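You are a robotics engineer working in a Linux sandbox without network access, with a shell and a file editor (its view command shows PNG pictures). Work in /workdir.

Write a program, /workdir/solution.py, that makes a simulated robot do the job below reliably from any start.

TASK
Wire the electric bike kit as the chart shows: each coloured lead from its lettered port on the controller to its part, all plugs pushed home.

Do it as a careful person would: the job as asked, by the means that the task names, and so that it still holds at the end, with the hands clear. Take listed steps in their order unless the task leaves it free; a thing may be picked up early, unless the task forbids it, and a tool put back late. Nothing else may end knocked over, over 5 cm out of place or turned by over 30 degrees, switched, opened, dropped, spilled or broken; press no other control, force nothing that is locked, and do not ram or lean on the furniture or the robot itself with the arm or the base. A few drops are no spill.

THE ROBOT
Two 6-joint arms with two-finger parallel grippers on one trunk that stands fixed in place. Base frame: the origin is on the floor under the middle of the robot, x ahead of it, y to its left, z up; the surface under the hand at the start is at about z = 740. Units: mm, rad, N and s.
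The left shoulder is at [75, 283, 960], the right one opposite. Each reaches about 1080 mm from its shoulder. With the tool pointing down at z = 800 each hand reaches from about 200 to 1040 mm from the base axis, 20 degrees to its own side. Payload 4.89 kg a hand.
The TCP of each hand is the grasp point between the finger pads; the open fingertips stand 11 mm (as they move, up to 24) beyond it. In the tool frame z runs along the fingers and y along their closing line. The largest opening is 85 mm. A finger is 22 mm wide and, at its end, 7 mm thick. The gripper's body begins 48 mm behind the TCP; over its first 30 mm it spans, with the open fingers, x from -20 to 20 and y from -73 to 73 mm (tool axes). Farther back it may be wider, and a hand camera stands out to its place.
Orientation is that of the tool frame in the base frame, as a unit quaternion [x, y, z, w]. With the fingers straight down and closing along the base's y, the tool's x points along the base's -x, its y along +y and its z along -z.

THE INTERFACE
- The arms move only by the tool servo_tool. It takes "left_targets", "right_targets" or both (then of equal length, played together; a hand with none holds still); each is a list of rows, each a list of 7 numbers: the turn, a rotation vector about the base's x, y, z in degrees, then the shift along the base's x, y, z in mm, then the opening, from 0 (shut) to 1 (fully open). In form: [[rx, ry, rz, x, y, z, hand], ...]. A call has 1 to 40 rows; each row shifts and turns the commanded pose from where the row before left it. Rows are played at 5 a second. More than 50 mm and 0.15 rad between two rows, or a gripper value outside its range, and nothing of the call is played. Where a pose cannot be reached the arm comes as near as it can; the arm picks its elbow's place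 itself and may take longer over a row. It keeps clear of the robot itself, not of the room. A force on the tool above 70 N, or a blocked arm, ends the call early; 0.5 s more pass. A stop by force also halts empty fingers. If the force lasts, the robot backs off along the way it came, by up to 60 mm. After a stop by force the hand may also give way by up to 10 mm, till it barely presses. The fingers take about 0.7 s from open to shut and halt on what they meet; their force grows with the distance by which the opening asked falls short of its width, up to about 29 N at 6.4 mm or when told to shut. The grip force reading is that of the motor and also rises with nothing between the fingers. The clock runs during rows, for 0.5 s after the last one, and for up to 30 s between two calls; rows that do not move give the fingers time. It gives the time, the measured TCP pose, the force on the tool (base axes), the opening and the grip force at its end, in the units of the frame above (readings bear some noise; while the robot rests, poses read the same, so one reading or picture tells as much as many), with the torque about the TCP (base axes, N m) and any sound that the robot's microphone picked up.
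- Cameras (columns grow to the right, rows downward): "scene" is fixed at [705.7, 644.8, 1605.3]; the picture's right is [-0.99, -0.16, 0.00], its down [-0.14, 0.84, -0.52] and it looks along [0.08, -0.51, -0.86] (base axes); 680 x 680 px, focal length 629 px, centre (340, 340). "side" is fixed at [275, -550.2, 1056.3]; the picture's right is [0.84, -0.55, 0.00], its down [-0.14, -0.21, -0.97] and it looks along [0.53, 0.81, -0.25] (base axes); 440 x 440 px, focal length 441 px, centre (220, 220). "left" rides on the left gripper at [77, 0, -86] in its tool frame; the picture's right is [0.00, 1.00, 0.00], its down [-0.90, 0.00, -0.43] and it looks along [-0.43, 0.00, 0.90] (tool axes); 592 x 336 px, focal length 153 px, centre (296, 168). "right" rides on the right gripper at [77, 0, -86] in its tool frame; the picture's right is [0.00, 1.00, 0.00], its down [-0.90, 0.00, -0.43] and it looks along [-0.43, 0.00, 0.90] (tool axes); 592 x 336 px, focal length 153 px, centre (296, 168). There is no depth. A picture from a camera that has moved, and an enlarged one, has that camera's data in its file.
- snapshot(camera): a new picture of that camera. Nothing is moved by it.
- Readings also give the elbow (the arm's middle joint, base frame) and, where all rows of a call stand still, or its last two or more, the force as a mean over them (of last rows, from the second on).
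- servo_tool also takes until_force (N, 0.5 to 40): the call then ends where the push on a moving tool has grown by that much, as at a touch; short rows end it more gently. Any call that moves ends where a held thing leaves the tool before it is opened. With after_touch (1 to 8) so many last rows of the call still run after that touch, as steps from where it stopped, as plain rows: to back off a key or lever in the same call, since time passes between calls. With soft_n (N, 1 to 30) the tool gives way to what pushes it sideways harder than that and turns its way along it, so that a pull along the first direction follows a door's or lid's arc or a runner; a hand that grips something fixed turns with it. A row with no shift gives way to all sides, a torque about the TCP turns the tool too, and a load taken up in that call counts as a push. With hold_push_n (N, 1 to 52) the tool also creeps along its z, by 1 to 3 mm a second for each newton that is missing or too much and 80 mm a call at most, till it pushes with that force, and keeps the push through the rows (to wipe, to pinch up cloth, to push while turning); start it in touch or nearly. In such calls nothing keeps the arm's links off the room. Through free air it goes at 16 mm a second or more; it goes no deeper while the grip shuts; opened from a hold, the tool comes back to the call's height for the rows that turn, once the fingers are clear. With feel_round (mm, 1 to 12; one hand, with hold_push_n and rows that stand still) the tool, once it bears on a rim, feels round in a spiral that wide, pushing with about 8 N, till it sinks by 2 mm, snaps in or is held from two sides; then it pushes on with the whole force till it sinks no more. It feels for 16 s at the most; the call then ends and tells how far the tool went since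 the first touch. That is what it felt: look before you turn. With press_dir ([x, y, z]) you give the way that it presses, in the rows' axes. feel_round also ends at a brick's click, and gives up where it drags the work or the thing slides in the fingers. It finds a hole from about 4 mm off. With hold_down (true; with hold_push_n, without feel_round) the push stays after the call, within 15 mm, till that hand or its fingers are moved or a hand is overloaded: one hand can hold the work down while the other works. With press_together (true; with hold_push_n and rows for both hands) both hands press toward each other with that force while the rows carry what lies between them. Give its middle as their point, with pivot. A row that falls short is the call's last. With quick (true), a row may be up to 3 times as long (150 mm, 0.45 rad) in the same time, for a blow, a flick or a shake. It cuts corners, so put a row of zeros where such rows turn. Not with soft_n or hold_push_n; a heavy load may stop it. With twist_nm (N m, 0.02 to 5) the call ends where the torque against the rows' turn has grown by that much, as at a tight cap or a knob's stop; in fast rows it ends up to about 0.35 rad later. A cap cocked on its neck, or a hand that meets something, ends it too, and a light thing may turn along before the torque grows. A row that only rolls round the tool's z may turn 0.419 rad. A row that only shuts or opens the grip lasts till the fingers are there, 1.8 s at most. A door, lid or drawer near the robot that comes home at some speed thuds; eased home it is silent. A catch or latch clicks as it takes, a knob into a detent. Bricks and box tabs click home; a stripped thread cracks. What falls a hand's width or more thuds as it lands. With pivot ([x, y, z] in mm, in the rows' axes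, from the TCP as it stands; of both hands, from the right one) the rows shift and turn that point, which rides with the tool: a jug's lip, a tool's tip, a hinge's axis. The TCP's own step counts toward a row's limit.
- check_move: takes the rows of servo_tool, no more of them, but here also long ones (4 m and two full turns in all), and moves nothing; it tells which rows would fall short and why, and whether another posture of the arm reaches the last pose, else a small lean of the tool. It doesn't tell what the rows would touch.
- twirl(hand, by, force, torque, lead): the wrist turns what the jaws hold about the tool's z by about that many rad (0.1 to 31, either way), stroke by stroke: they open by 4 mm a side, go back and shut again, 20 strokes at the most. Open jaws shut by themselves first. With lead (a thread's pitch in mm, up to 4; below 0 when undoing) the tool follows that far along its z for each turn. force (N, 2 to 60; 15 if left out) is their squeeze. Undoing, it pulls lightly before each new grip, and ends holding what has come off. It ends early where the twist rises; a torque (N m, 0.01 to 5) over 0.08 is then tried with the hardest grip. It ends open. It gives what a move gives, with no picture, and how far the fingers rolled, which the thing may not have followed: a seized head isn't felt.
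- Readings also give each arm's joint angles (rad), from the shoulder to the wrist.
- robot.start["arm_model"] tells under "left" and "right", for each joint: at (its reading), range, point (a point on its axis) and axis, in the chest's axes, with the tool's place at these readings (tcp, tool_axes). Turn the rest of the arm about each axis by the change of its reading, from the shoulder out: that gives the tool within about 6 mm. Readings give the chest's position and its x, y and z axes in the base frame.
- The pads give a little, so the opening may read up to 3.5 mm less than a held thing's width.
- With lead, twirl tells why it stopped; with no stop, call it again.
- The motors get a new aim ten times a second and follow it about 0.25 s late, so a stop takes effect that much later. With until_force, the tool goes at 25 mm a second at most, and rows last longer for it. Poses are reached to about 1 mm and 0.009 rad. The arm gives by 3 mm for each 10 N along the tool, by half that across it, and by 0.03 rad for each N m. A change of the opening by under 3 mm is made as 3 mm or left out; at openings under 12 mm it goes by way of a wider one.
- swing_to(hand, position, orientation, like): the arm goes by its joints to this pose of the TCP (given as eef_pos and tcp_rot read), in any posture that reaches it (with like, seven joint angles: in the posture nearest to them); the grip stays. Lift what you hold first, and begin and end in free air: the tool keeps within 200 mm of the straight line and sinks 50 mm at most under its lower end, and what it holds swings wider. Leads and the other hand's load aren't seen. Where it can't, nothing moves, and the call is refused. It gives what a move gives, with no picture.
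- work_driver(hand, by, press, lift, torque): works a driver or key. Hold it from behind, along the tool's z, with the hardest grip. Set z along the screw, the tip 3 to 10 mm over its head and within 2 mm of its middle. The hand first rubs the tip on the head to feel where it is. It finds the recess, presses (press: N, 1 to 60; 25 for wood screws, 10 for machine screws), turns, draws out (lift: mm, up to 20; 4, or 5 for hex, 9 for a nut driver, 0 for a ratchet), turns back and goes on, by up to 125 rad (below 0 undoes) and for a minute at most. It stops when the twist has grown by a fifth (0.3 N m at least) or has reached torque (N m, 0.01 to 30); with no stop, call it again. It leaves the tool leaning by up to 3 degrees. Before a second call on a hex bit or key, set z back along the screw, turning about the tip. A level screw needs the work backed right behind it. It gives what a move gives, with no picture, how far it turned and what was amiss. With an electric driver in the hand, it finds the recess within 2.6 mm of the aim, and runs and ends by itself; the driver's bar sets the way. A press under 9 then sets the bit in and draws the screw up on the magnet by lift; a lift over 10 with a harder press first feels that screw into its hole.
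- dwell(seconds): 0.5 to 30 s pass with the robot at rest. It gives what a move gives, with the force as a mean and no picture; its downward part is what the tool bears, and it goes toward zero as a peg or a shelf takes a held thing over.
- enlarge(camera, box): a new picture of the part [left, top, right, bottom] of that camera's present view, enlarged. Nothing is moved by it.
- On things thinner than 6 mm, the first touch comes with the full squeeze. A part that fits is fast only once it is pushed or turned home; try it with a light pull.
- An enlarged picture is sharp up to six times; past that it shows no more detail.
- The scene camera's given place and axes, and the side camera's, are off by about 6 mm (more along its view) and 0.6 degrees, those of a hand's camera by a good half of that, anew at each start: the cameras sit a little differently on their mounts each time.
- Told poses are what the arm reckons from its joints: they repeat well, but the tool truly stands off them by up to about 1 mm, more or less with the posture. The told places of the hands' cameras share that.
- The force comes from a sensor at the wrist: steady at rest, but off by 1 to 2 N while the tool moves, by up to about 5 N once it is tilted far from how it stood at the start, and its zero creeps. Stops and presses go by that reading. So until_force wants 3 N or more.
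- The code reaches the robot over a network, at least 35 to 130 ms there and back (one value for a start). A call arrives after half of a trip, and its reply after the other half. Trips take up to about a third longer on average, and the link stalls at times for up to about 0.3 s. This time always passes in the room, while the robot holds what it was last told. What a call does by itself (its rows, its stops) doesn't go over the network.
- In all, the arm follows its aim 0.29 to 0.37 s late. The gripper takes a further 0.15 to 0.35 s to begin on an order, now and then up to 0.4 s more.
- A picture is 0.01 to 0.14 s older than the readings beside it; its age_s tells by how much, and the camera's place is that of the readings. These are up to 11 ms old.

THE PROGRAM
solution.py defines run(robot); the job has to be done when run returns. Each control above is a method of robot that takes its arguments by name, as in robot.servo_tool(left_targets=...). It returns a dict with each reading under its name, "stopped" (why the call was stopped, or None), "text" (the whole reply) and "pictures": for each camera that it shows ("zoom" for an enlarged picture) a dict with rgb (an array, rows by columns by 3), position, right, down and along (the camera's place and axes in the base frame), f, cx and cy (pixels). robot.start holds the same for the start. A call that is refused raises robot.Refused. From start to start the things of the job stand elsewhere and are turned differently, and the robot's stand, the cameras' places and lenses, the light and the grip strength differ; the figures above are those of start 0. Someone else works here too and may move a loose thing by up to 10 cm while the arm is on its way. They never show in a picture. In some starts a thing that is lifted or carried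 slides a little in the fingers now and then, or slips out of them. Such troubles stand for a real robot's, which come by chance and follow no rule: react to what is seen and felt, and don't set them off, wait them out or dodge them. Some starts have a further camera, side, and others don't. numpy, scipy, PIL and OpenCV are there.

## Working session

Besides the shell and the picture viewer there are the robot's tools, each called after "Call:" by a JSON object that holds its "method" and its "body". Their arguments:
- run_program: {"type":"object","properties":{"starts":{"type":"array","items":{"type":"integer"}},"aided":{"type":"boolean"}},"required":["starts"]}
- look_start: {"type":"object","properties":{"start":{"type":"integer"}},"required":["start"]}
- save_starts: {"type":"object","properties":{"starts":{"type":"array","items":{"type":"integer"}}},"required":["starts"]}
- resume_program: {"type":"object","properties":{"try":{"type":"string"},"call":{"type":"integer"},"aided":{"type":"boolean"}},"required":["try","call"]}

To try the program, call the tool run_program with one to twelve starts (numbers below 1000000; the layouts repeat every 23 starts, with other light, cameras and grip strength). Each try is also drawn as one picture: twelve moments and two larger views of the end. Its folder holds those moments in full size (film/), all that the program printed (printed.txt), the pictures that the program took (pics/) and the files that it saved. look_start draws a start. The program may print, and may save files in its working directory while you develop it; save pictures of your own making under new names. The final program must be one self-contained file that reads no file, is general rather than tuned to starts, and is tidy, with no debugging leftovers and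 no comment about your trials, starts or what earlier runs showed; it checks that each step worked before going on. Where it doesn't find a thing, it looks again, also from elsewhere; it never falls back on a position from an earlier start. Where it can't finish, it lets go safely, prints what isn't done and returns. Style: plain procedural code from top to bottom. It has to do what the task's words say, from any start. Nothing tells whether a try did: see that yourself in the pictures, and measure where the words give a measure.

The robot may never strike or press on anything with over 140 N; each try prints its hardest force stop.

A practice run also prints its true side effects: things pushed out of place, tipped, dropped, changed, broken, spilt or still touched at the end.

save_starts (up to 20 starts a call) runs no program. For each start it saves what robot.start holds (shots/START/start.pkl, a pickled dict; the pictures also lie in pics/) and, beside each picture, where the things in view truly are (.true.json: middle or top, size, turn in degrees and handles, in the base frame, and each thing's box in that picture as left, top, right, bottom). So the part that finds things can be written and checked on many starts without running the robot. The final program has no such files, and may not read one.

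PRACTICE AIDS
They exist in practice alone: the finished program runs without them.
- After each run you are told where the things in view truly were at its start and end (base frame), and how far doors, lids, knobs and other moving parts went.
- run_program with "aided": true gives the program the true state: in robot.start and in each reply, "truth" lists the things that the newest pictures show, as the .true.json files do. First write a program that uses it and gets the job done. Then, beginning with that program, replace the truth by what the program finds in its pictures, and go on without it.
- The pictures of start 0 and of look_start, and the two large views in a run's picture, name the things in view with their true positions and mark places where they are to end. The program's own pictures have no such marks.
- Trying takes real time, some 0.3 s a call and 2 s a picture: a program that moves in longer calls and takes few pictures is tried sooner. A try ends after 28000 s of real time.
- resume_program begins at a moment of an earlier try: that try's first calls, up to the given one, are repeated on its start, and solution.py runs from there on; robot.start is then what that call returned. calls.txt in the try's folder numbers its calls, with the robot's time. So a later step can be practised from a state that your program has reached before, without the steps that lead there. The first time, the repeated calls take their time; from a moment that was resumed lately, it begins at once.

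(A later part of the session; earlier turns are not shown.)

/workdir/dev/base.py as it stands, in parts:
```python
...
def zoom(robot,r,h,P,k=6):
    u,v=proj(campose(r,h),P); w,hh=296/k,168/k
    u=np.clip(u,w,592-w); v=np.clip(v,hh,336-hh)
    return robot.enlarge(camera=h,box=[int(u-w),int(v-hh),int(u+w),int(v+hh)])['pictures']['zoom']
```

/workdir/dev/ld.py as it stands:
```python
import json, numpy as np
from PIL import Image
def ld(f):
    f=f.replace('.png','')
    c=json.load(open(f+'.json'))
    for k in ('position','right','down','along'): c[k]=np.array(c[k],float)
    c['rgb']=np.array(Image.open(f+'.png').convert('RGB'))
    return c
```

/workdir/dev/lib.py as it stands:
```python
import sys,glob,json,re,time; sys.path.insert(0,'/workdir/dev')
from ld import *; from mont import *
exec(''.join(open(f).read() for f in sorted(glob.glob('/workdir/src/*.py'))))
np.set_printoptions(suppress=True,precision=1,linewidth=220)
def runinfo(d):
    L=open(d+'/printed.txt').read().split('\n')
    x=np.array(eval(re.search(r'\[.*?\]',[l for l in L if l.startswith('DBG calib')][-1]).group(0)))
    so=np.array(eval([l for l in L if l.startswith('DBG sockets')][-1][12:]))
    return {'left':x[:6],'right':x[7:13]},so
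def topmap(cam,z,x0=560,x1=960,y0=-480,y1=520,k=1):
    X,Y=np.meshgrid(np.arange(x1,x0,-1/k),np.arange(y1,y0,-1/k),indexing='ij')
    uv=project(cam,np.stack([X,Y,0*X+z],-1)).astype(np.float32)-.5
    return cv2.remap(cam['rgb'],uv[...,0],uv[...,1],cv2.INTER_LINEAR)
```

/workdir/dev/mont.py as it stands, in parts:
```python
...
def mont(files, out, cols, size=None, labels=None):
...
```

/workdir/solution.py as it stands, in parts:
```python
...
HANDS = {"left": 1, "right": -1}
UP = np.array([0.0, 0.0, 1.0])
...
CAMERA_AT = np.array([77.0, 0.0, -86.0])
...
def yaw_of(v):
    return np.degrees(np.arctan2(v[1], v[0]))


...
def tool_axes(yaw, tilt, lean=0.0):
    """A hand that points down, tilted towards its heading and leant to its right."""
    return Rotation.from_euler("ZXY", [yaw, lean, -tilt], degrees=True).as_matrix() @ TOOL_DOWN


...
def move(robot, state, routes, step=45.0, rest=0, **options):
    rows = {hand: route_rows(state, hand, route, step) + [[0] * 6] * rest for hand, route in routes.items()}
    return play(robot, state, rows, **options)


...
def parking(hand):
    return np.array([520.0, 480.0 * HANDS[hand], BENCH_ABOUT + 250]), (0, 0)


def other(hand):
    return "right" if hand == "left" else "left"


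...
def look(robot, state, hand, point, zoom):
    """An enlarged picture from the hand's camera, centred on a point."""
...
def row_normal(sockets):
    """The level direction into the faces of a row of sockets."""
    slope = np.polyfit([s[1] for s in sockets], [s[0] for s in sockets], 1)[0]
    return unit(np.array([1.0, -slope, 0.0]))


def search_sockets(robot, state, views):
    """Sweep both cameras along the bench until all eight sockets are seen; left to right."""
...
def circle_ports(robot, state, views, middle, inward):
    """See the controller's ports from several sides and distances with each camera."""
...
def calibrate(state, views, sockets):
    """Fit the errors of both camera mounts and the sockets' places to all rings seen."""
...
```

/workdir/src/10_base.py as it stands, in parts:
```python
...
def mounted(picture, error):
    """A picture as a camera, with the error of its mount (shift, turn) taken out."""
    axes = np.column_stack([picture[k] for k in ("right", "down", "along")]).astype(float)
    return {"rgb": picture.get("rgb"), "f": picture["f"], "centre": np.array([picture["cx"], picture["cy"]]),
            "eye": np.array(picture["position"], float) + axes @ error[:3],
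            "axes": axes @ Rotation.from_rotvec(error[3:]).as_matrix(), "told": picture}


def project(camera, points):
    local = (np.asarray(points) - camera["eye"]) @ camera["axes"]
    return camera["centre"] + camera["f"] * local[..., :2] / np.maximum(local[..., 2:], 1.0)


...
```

View /workdir/v/a.png

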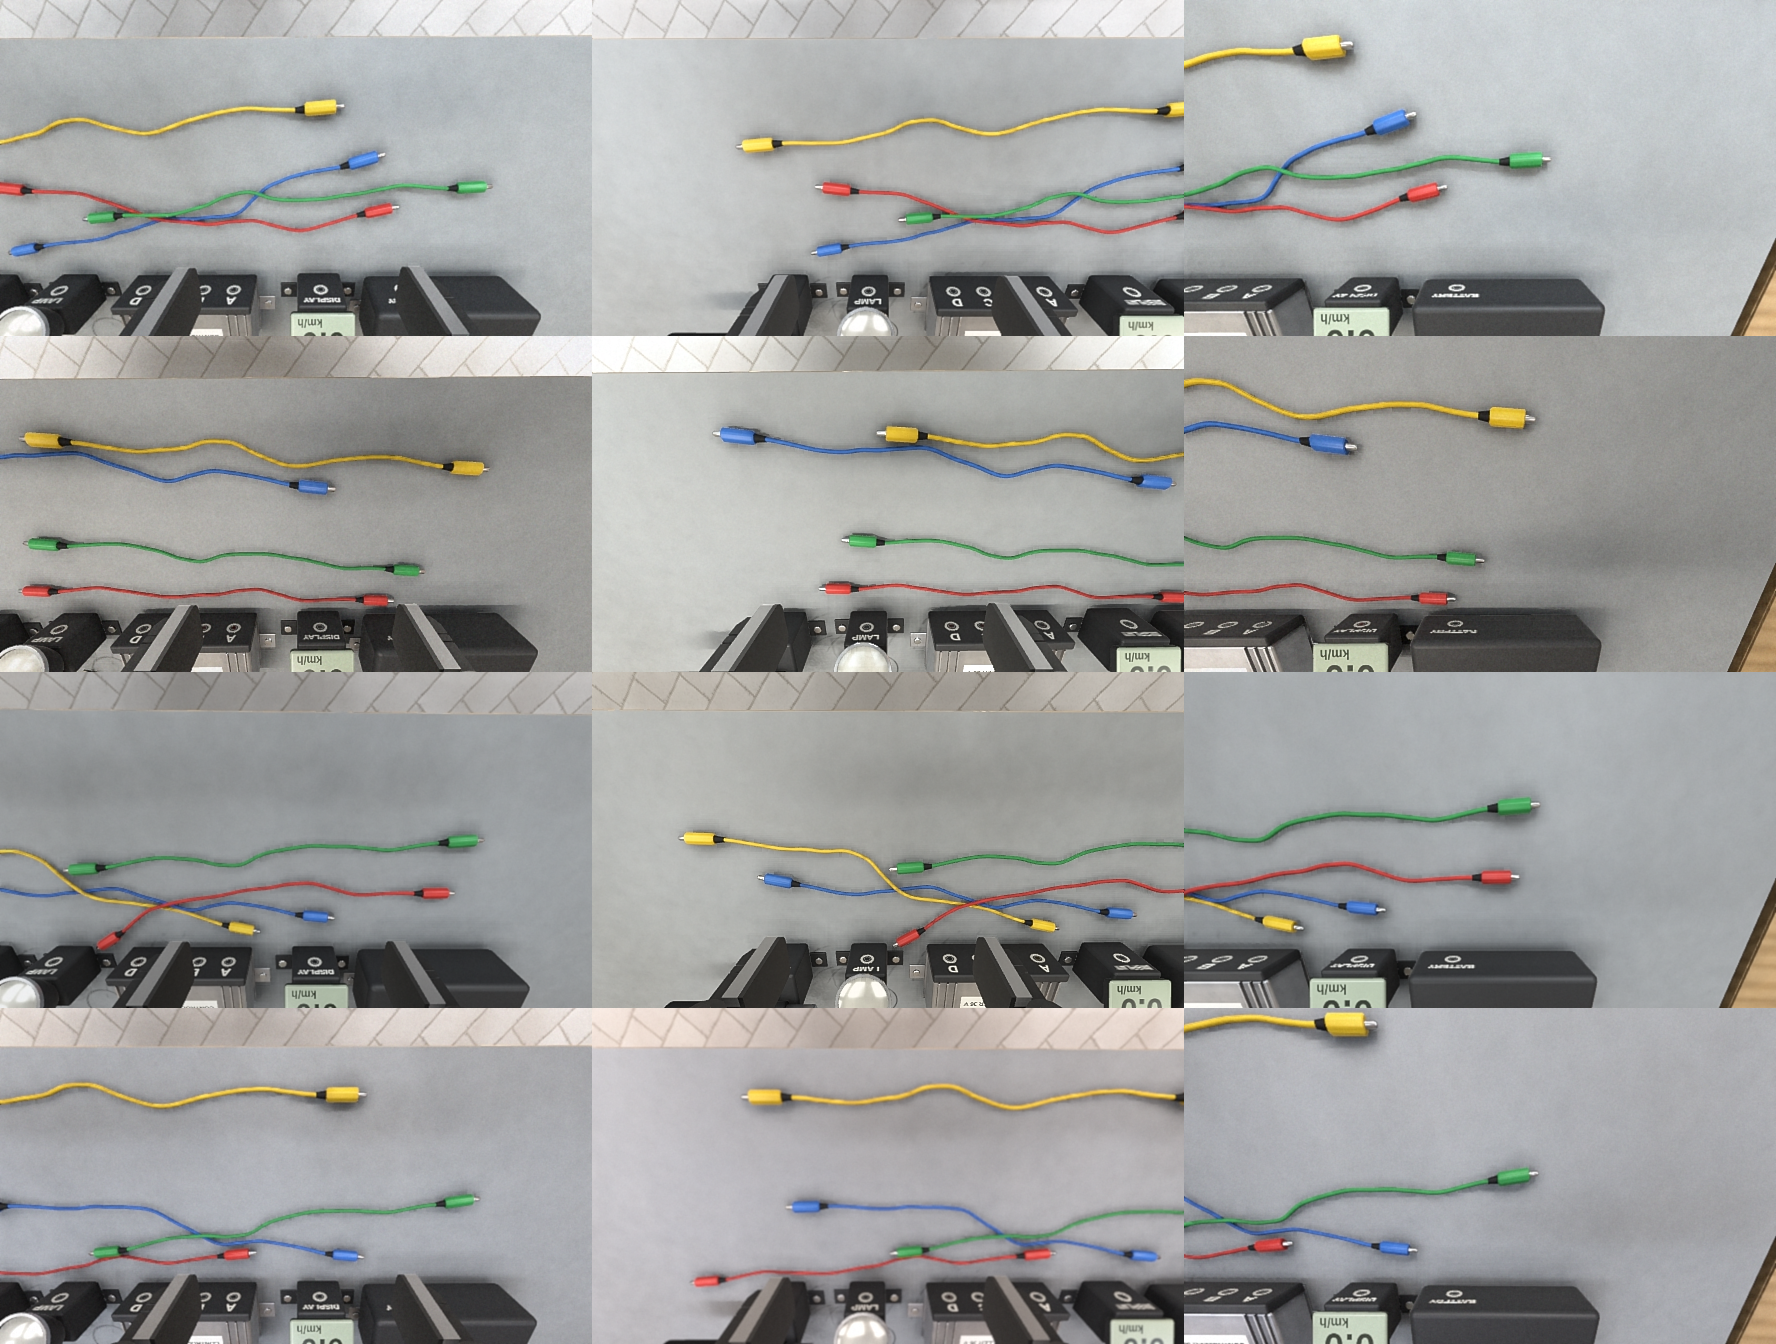

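```bash
cd /workdir && grep -h -i -A3 "check" runs/*/printed.txt | head -30; cat > /tmp/a.py <<'E'
exec(open('dev/lib.py').read())
from PIL import ImageDraw
out=[]
for s in (0,4):
    d=f'runs/010_start{s}'
    m,so=runinfo(d)
    print(so)
    fs=sorted(glob.glob(d+'/pics/*zoom.png'))
    k=3
    Y,Z=np.meshgrid(np.arange(so[2,1]+420,so[2,1]-420,-1/k),np.arange(880,725,-1/k))
    acc=np.zeros(Y.shape+(3,),np.uint8); best=np.full(Y.shape,1e9)
    for f in fs[:-18]:
        p=ld(f); h='left' if p['position'][1]>0 else 'right'
        c=mounted(p,m[h]); P=np.stack([0*Y+so[:,0].mean(),Y,Z],-1)
        uv=project(c,P).astype(np.float32)-.5
        ok=(uv[...,0]>0)&(uv[...,0]<591)&(uv[...,1]>0)&(uv[...,1]<335)
        dd=np.where(ok,abs(Y-c['eye'][1]),1e9)
        im=cv2.remap(c['rgb'],uv[...,0],uv[...,1],cv2.INTER_LINEAR)
        acc[dd<best]=im[dd<best]; best=np.minimum(best,dd)
    im=Image.fromarray((255*(acc/255)**.6).astype(np.uint8)); D=ImageDraw.Draw(im)
    for y in range(-400,420,50):
        D.line([((420-y)*k,0),((420-y)*k,12)],fill=(255,0,0)); D.text(((420-y)*k+2,12),str(y),fill=(255,0,0))
    out.append(im)
mont(out,'v/a.png',1,1900)
E
python3 /tmp/a.py
```

```text
[[ 845.8  360.   776. ]
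 [ 845.9  263.   776. ]
 [ 846.6  159.3  775.7]
 [ 846.6  123.3  775.7]
 [ 846.6   87.3  775.7]
 [ 846.6   51.3  775.8]
 [ 846.8  -49.6  775.6]
 [ 846.7 -154.6  775.9]]
[[ 848.1  311.6  775.7]
 [ 848.3  214.4  775.4]
 [ 848.1  110.2  775.4]
 [ 848.    74.2  775.4]
 [ 848.    38.2  775.4]
 [ 847.9    2.2  775.4]
 [ 847.8  -98.7  775.3]
 [ 848.2 -203.6  775.1]]
```

View /workdir/v/a.png

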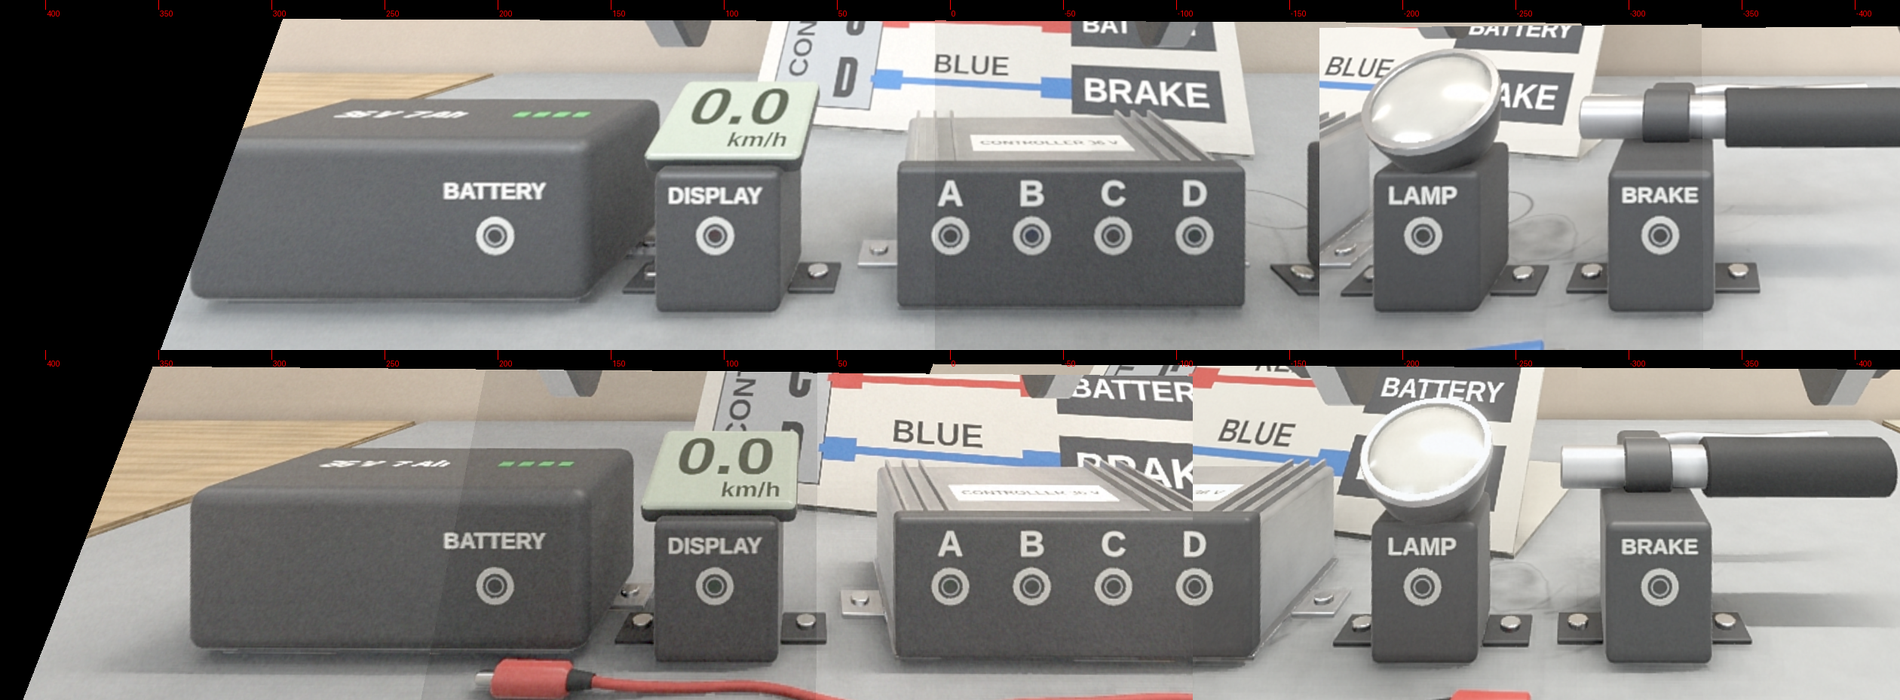

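```bash
cd /workdir && cat > /tmp/a.py <<'E'
exec(open('dev/lib.py').read())
ims=[]
for s in range(12):
    d=f'runs/010_start{s}'
    fs=sorted(glob.glob(d+'/pics/*zoom.png'))[-1:]
    ims+=[Image.open(f).convert('RGB').rotate(180) for f in fs]
mont(ims,'v/a.png',3)
E
python3 /tmp/a.py
```

```text
(no output)
```

View /workdir/v/a.png

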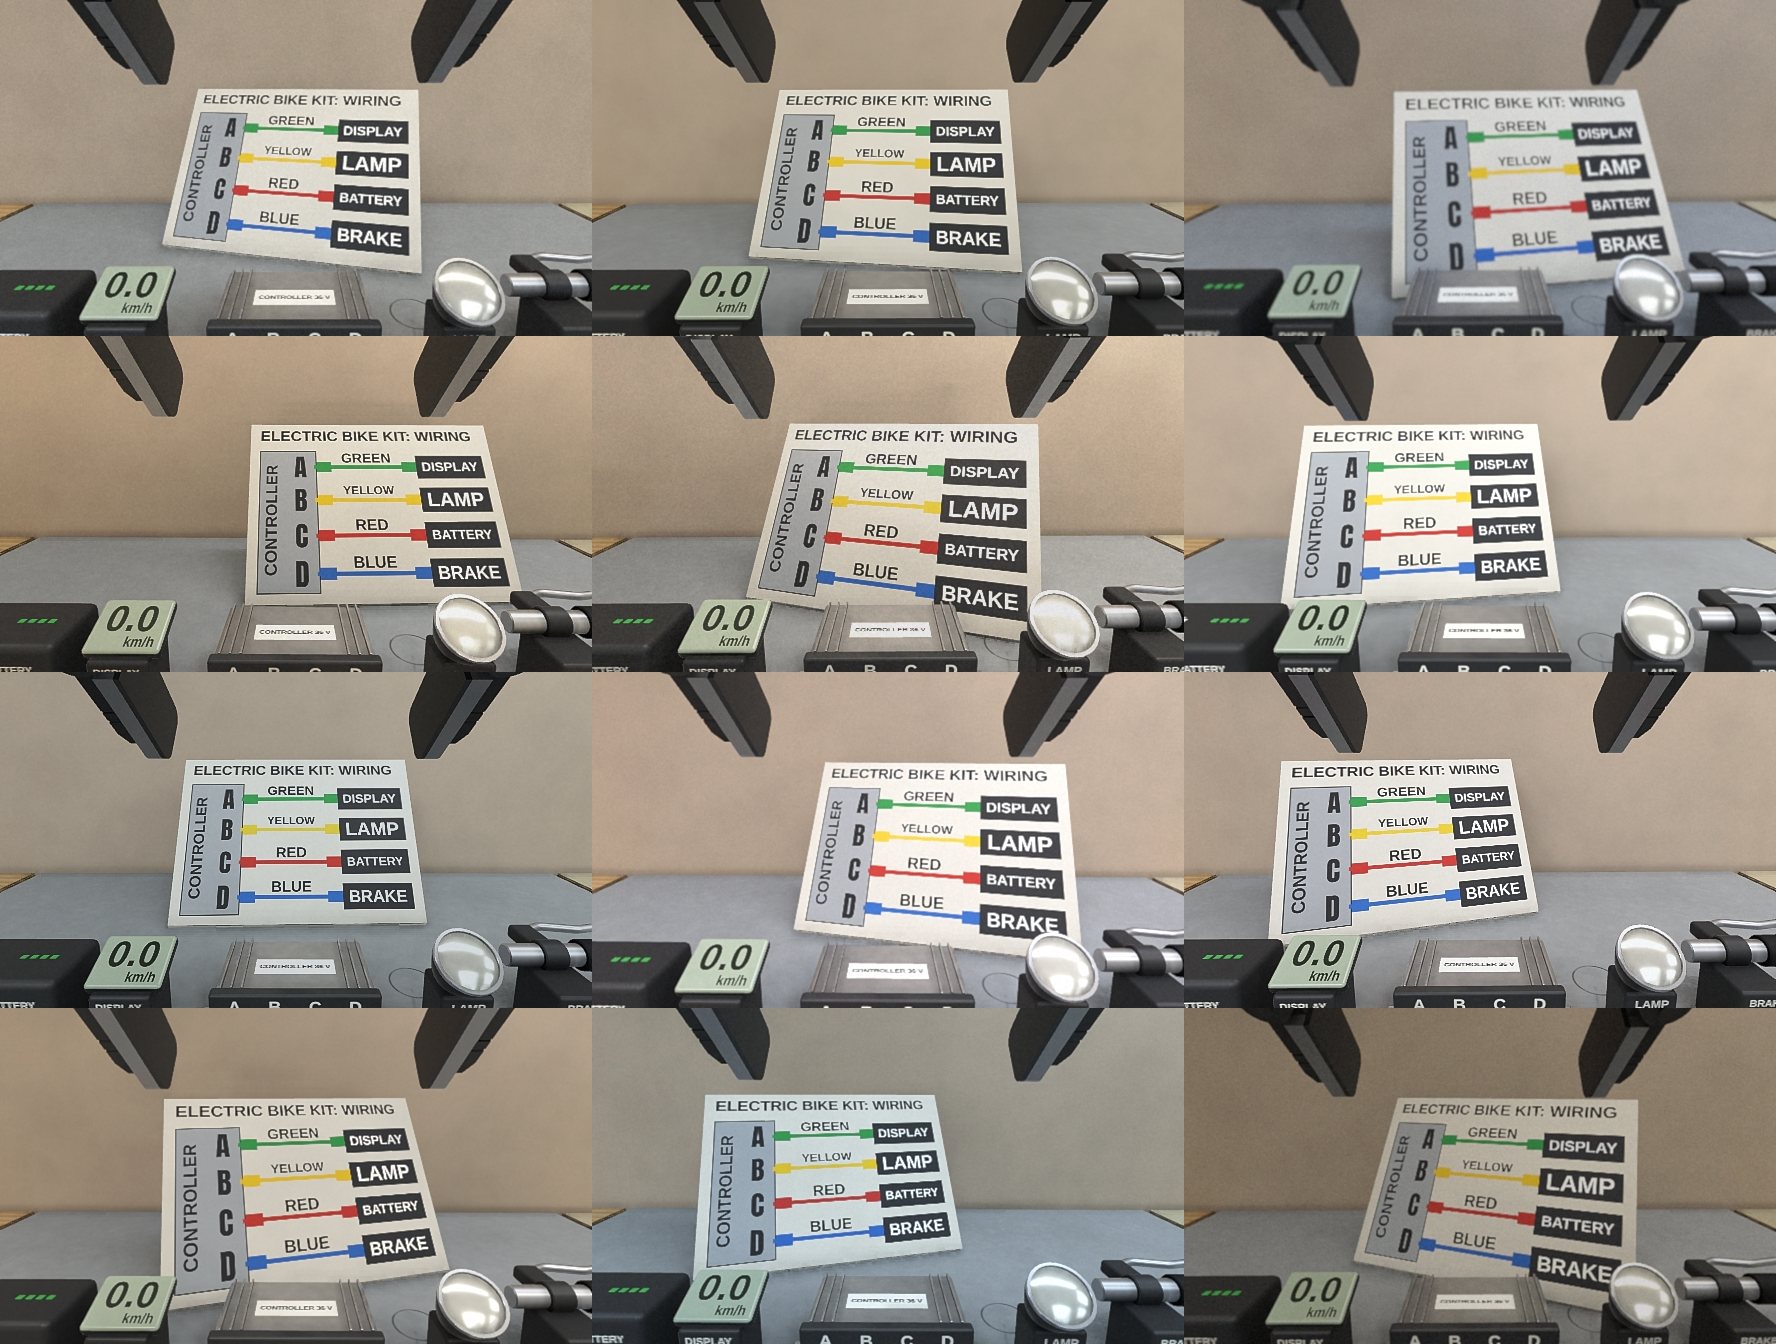

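```bash
cd /workdir && cat > /tmp/run.py <<'E'

def overview(robot, state, aside=190.0):
    kit=state["kit"]; views=[]
    yaw=yaw_of(kit["inward"])
    for back, high, tilt in ((340, 280, 22), (170, 350, 0)):
        eyes={hand: kit["middle"]-back*kit["inward"]+side*aside*kit["left"]+high*UP for hand,side in HANDS.items()}
        move(robot,state,{hand:[(eye-tool_axes(yaw,tilt)@CAMERA_AT,(yaw,tilt))] for hand,eye in eyes.items()},rest=2)
        for hand,eye in eyes.items():
            views.append(look(robot,state,hand,eye-UP,1.8))
    return views

def run(robot):
    state={"now":robot.start,"heard":[],"opening":{h:85. for h in HANDS},"mount":{h:np.zeros(6) for h in HANDS}}
    views=[]
    sockets=search_sockets(robot,state,views)
    circle_ports(robot,state,views,sockets[2:6].mean(0),row_normal(sockets))
    sockets,ok=calibrate(state,views,sockets)
    print('DBG sockets',np.round(sockets,1).tolist())
    inward=row_normal(sockets)
    mid=np.mean(sockets,0); along=np.cross(UP,inward); mid[2]=740
    state["kit"]={"middle":mid,"inward":inward,"left":along}
    h='left' if mid[1]>0 else 'right'
    move(robot,state,{h:[(mid-120*inward+370*UP,(yaw_of(inward),50))],other(h):[parking(other(h))]},rest=2)
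    look(robot,state,h,mid+300*inward+150*UP,2.4)
    overview(robot,state)
    if abs(sockets[2,1]-159)<3:
        for rows in ([[0,0,0,0,0,-100,1],[0,0,90,0,0,0,1]],[[0,0,0,400,0,-100,1],[0,0,170,0,0,0,1]],[[0,0,170,0,0,-100,1]],[[0,0,-170,0,0,-100,1]],[[0,0,0,0,-380,0,1]]):
            r=robot.check_move(left_targets=rows)
            print({k:v for k,v in r.items() if k!='pictures'})
E
cat src/*.py /tmp/run.py | sed 's/^        print("DBG calib".*/        if _: print("DBG calib", fit.x[:14].round(4).tolist())/' > solution.py
```

```text
(no output)
```

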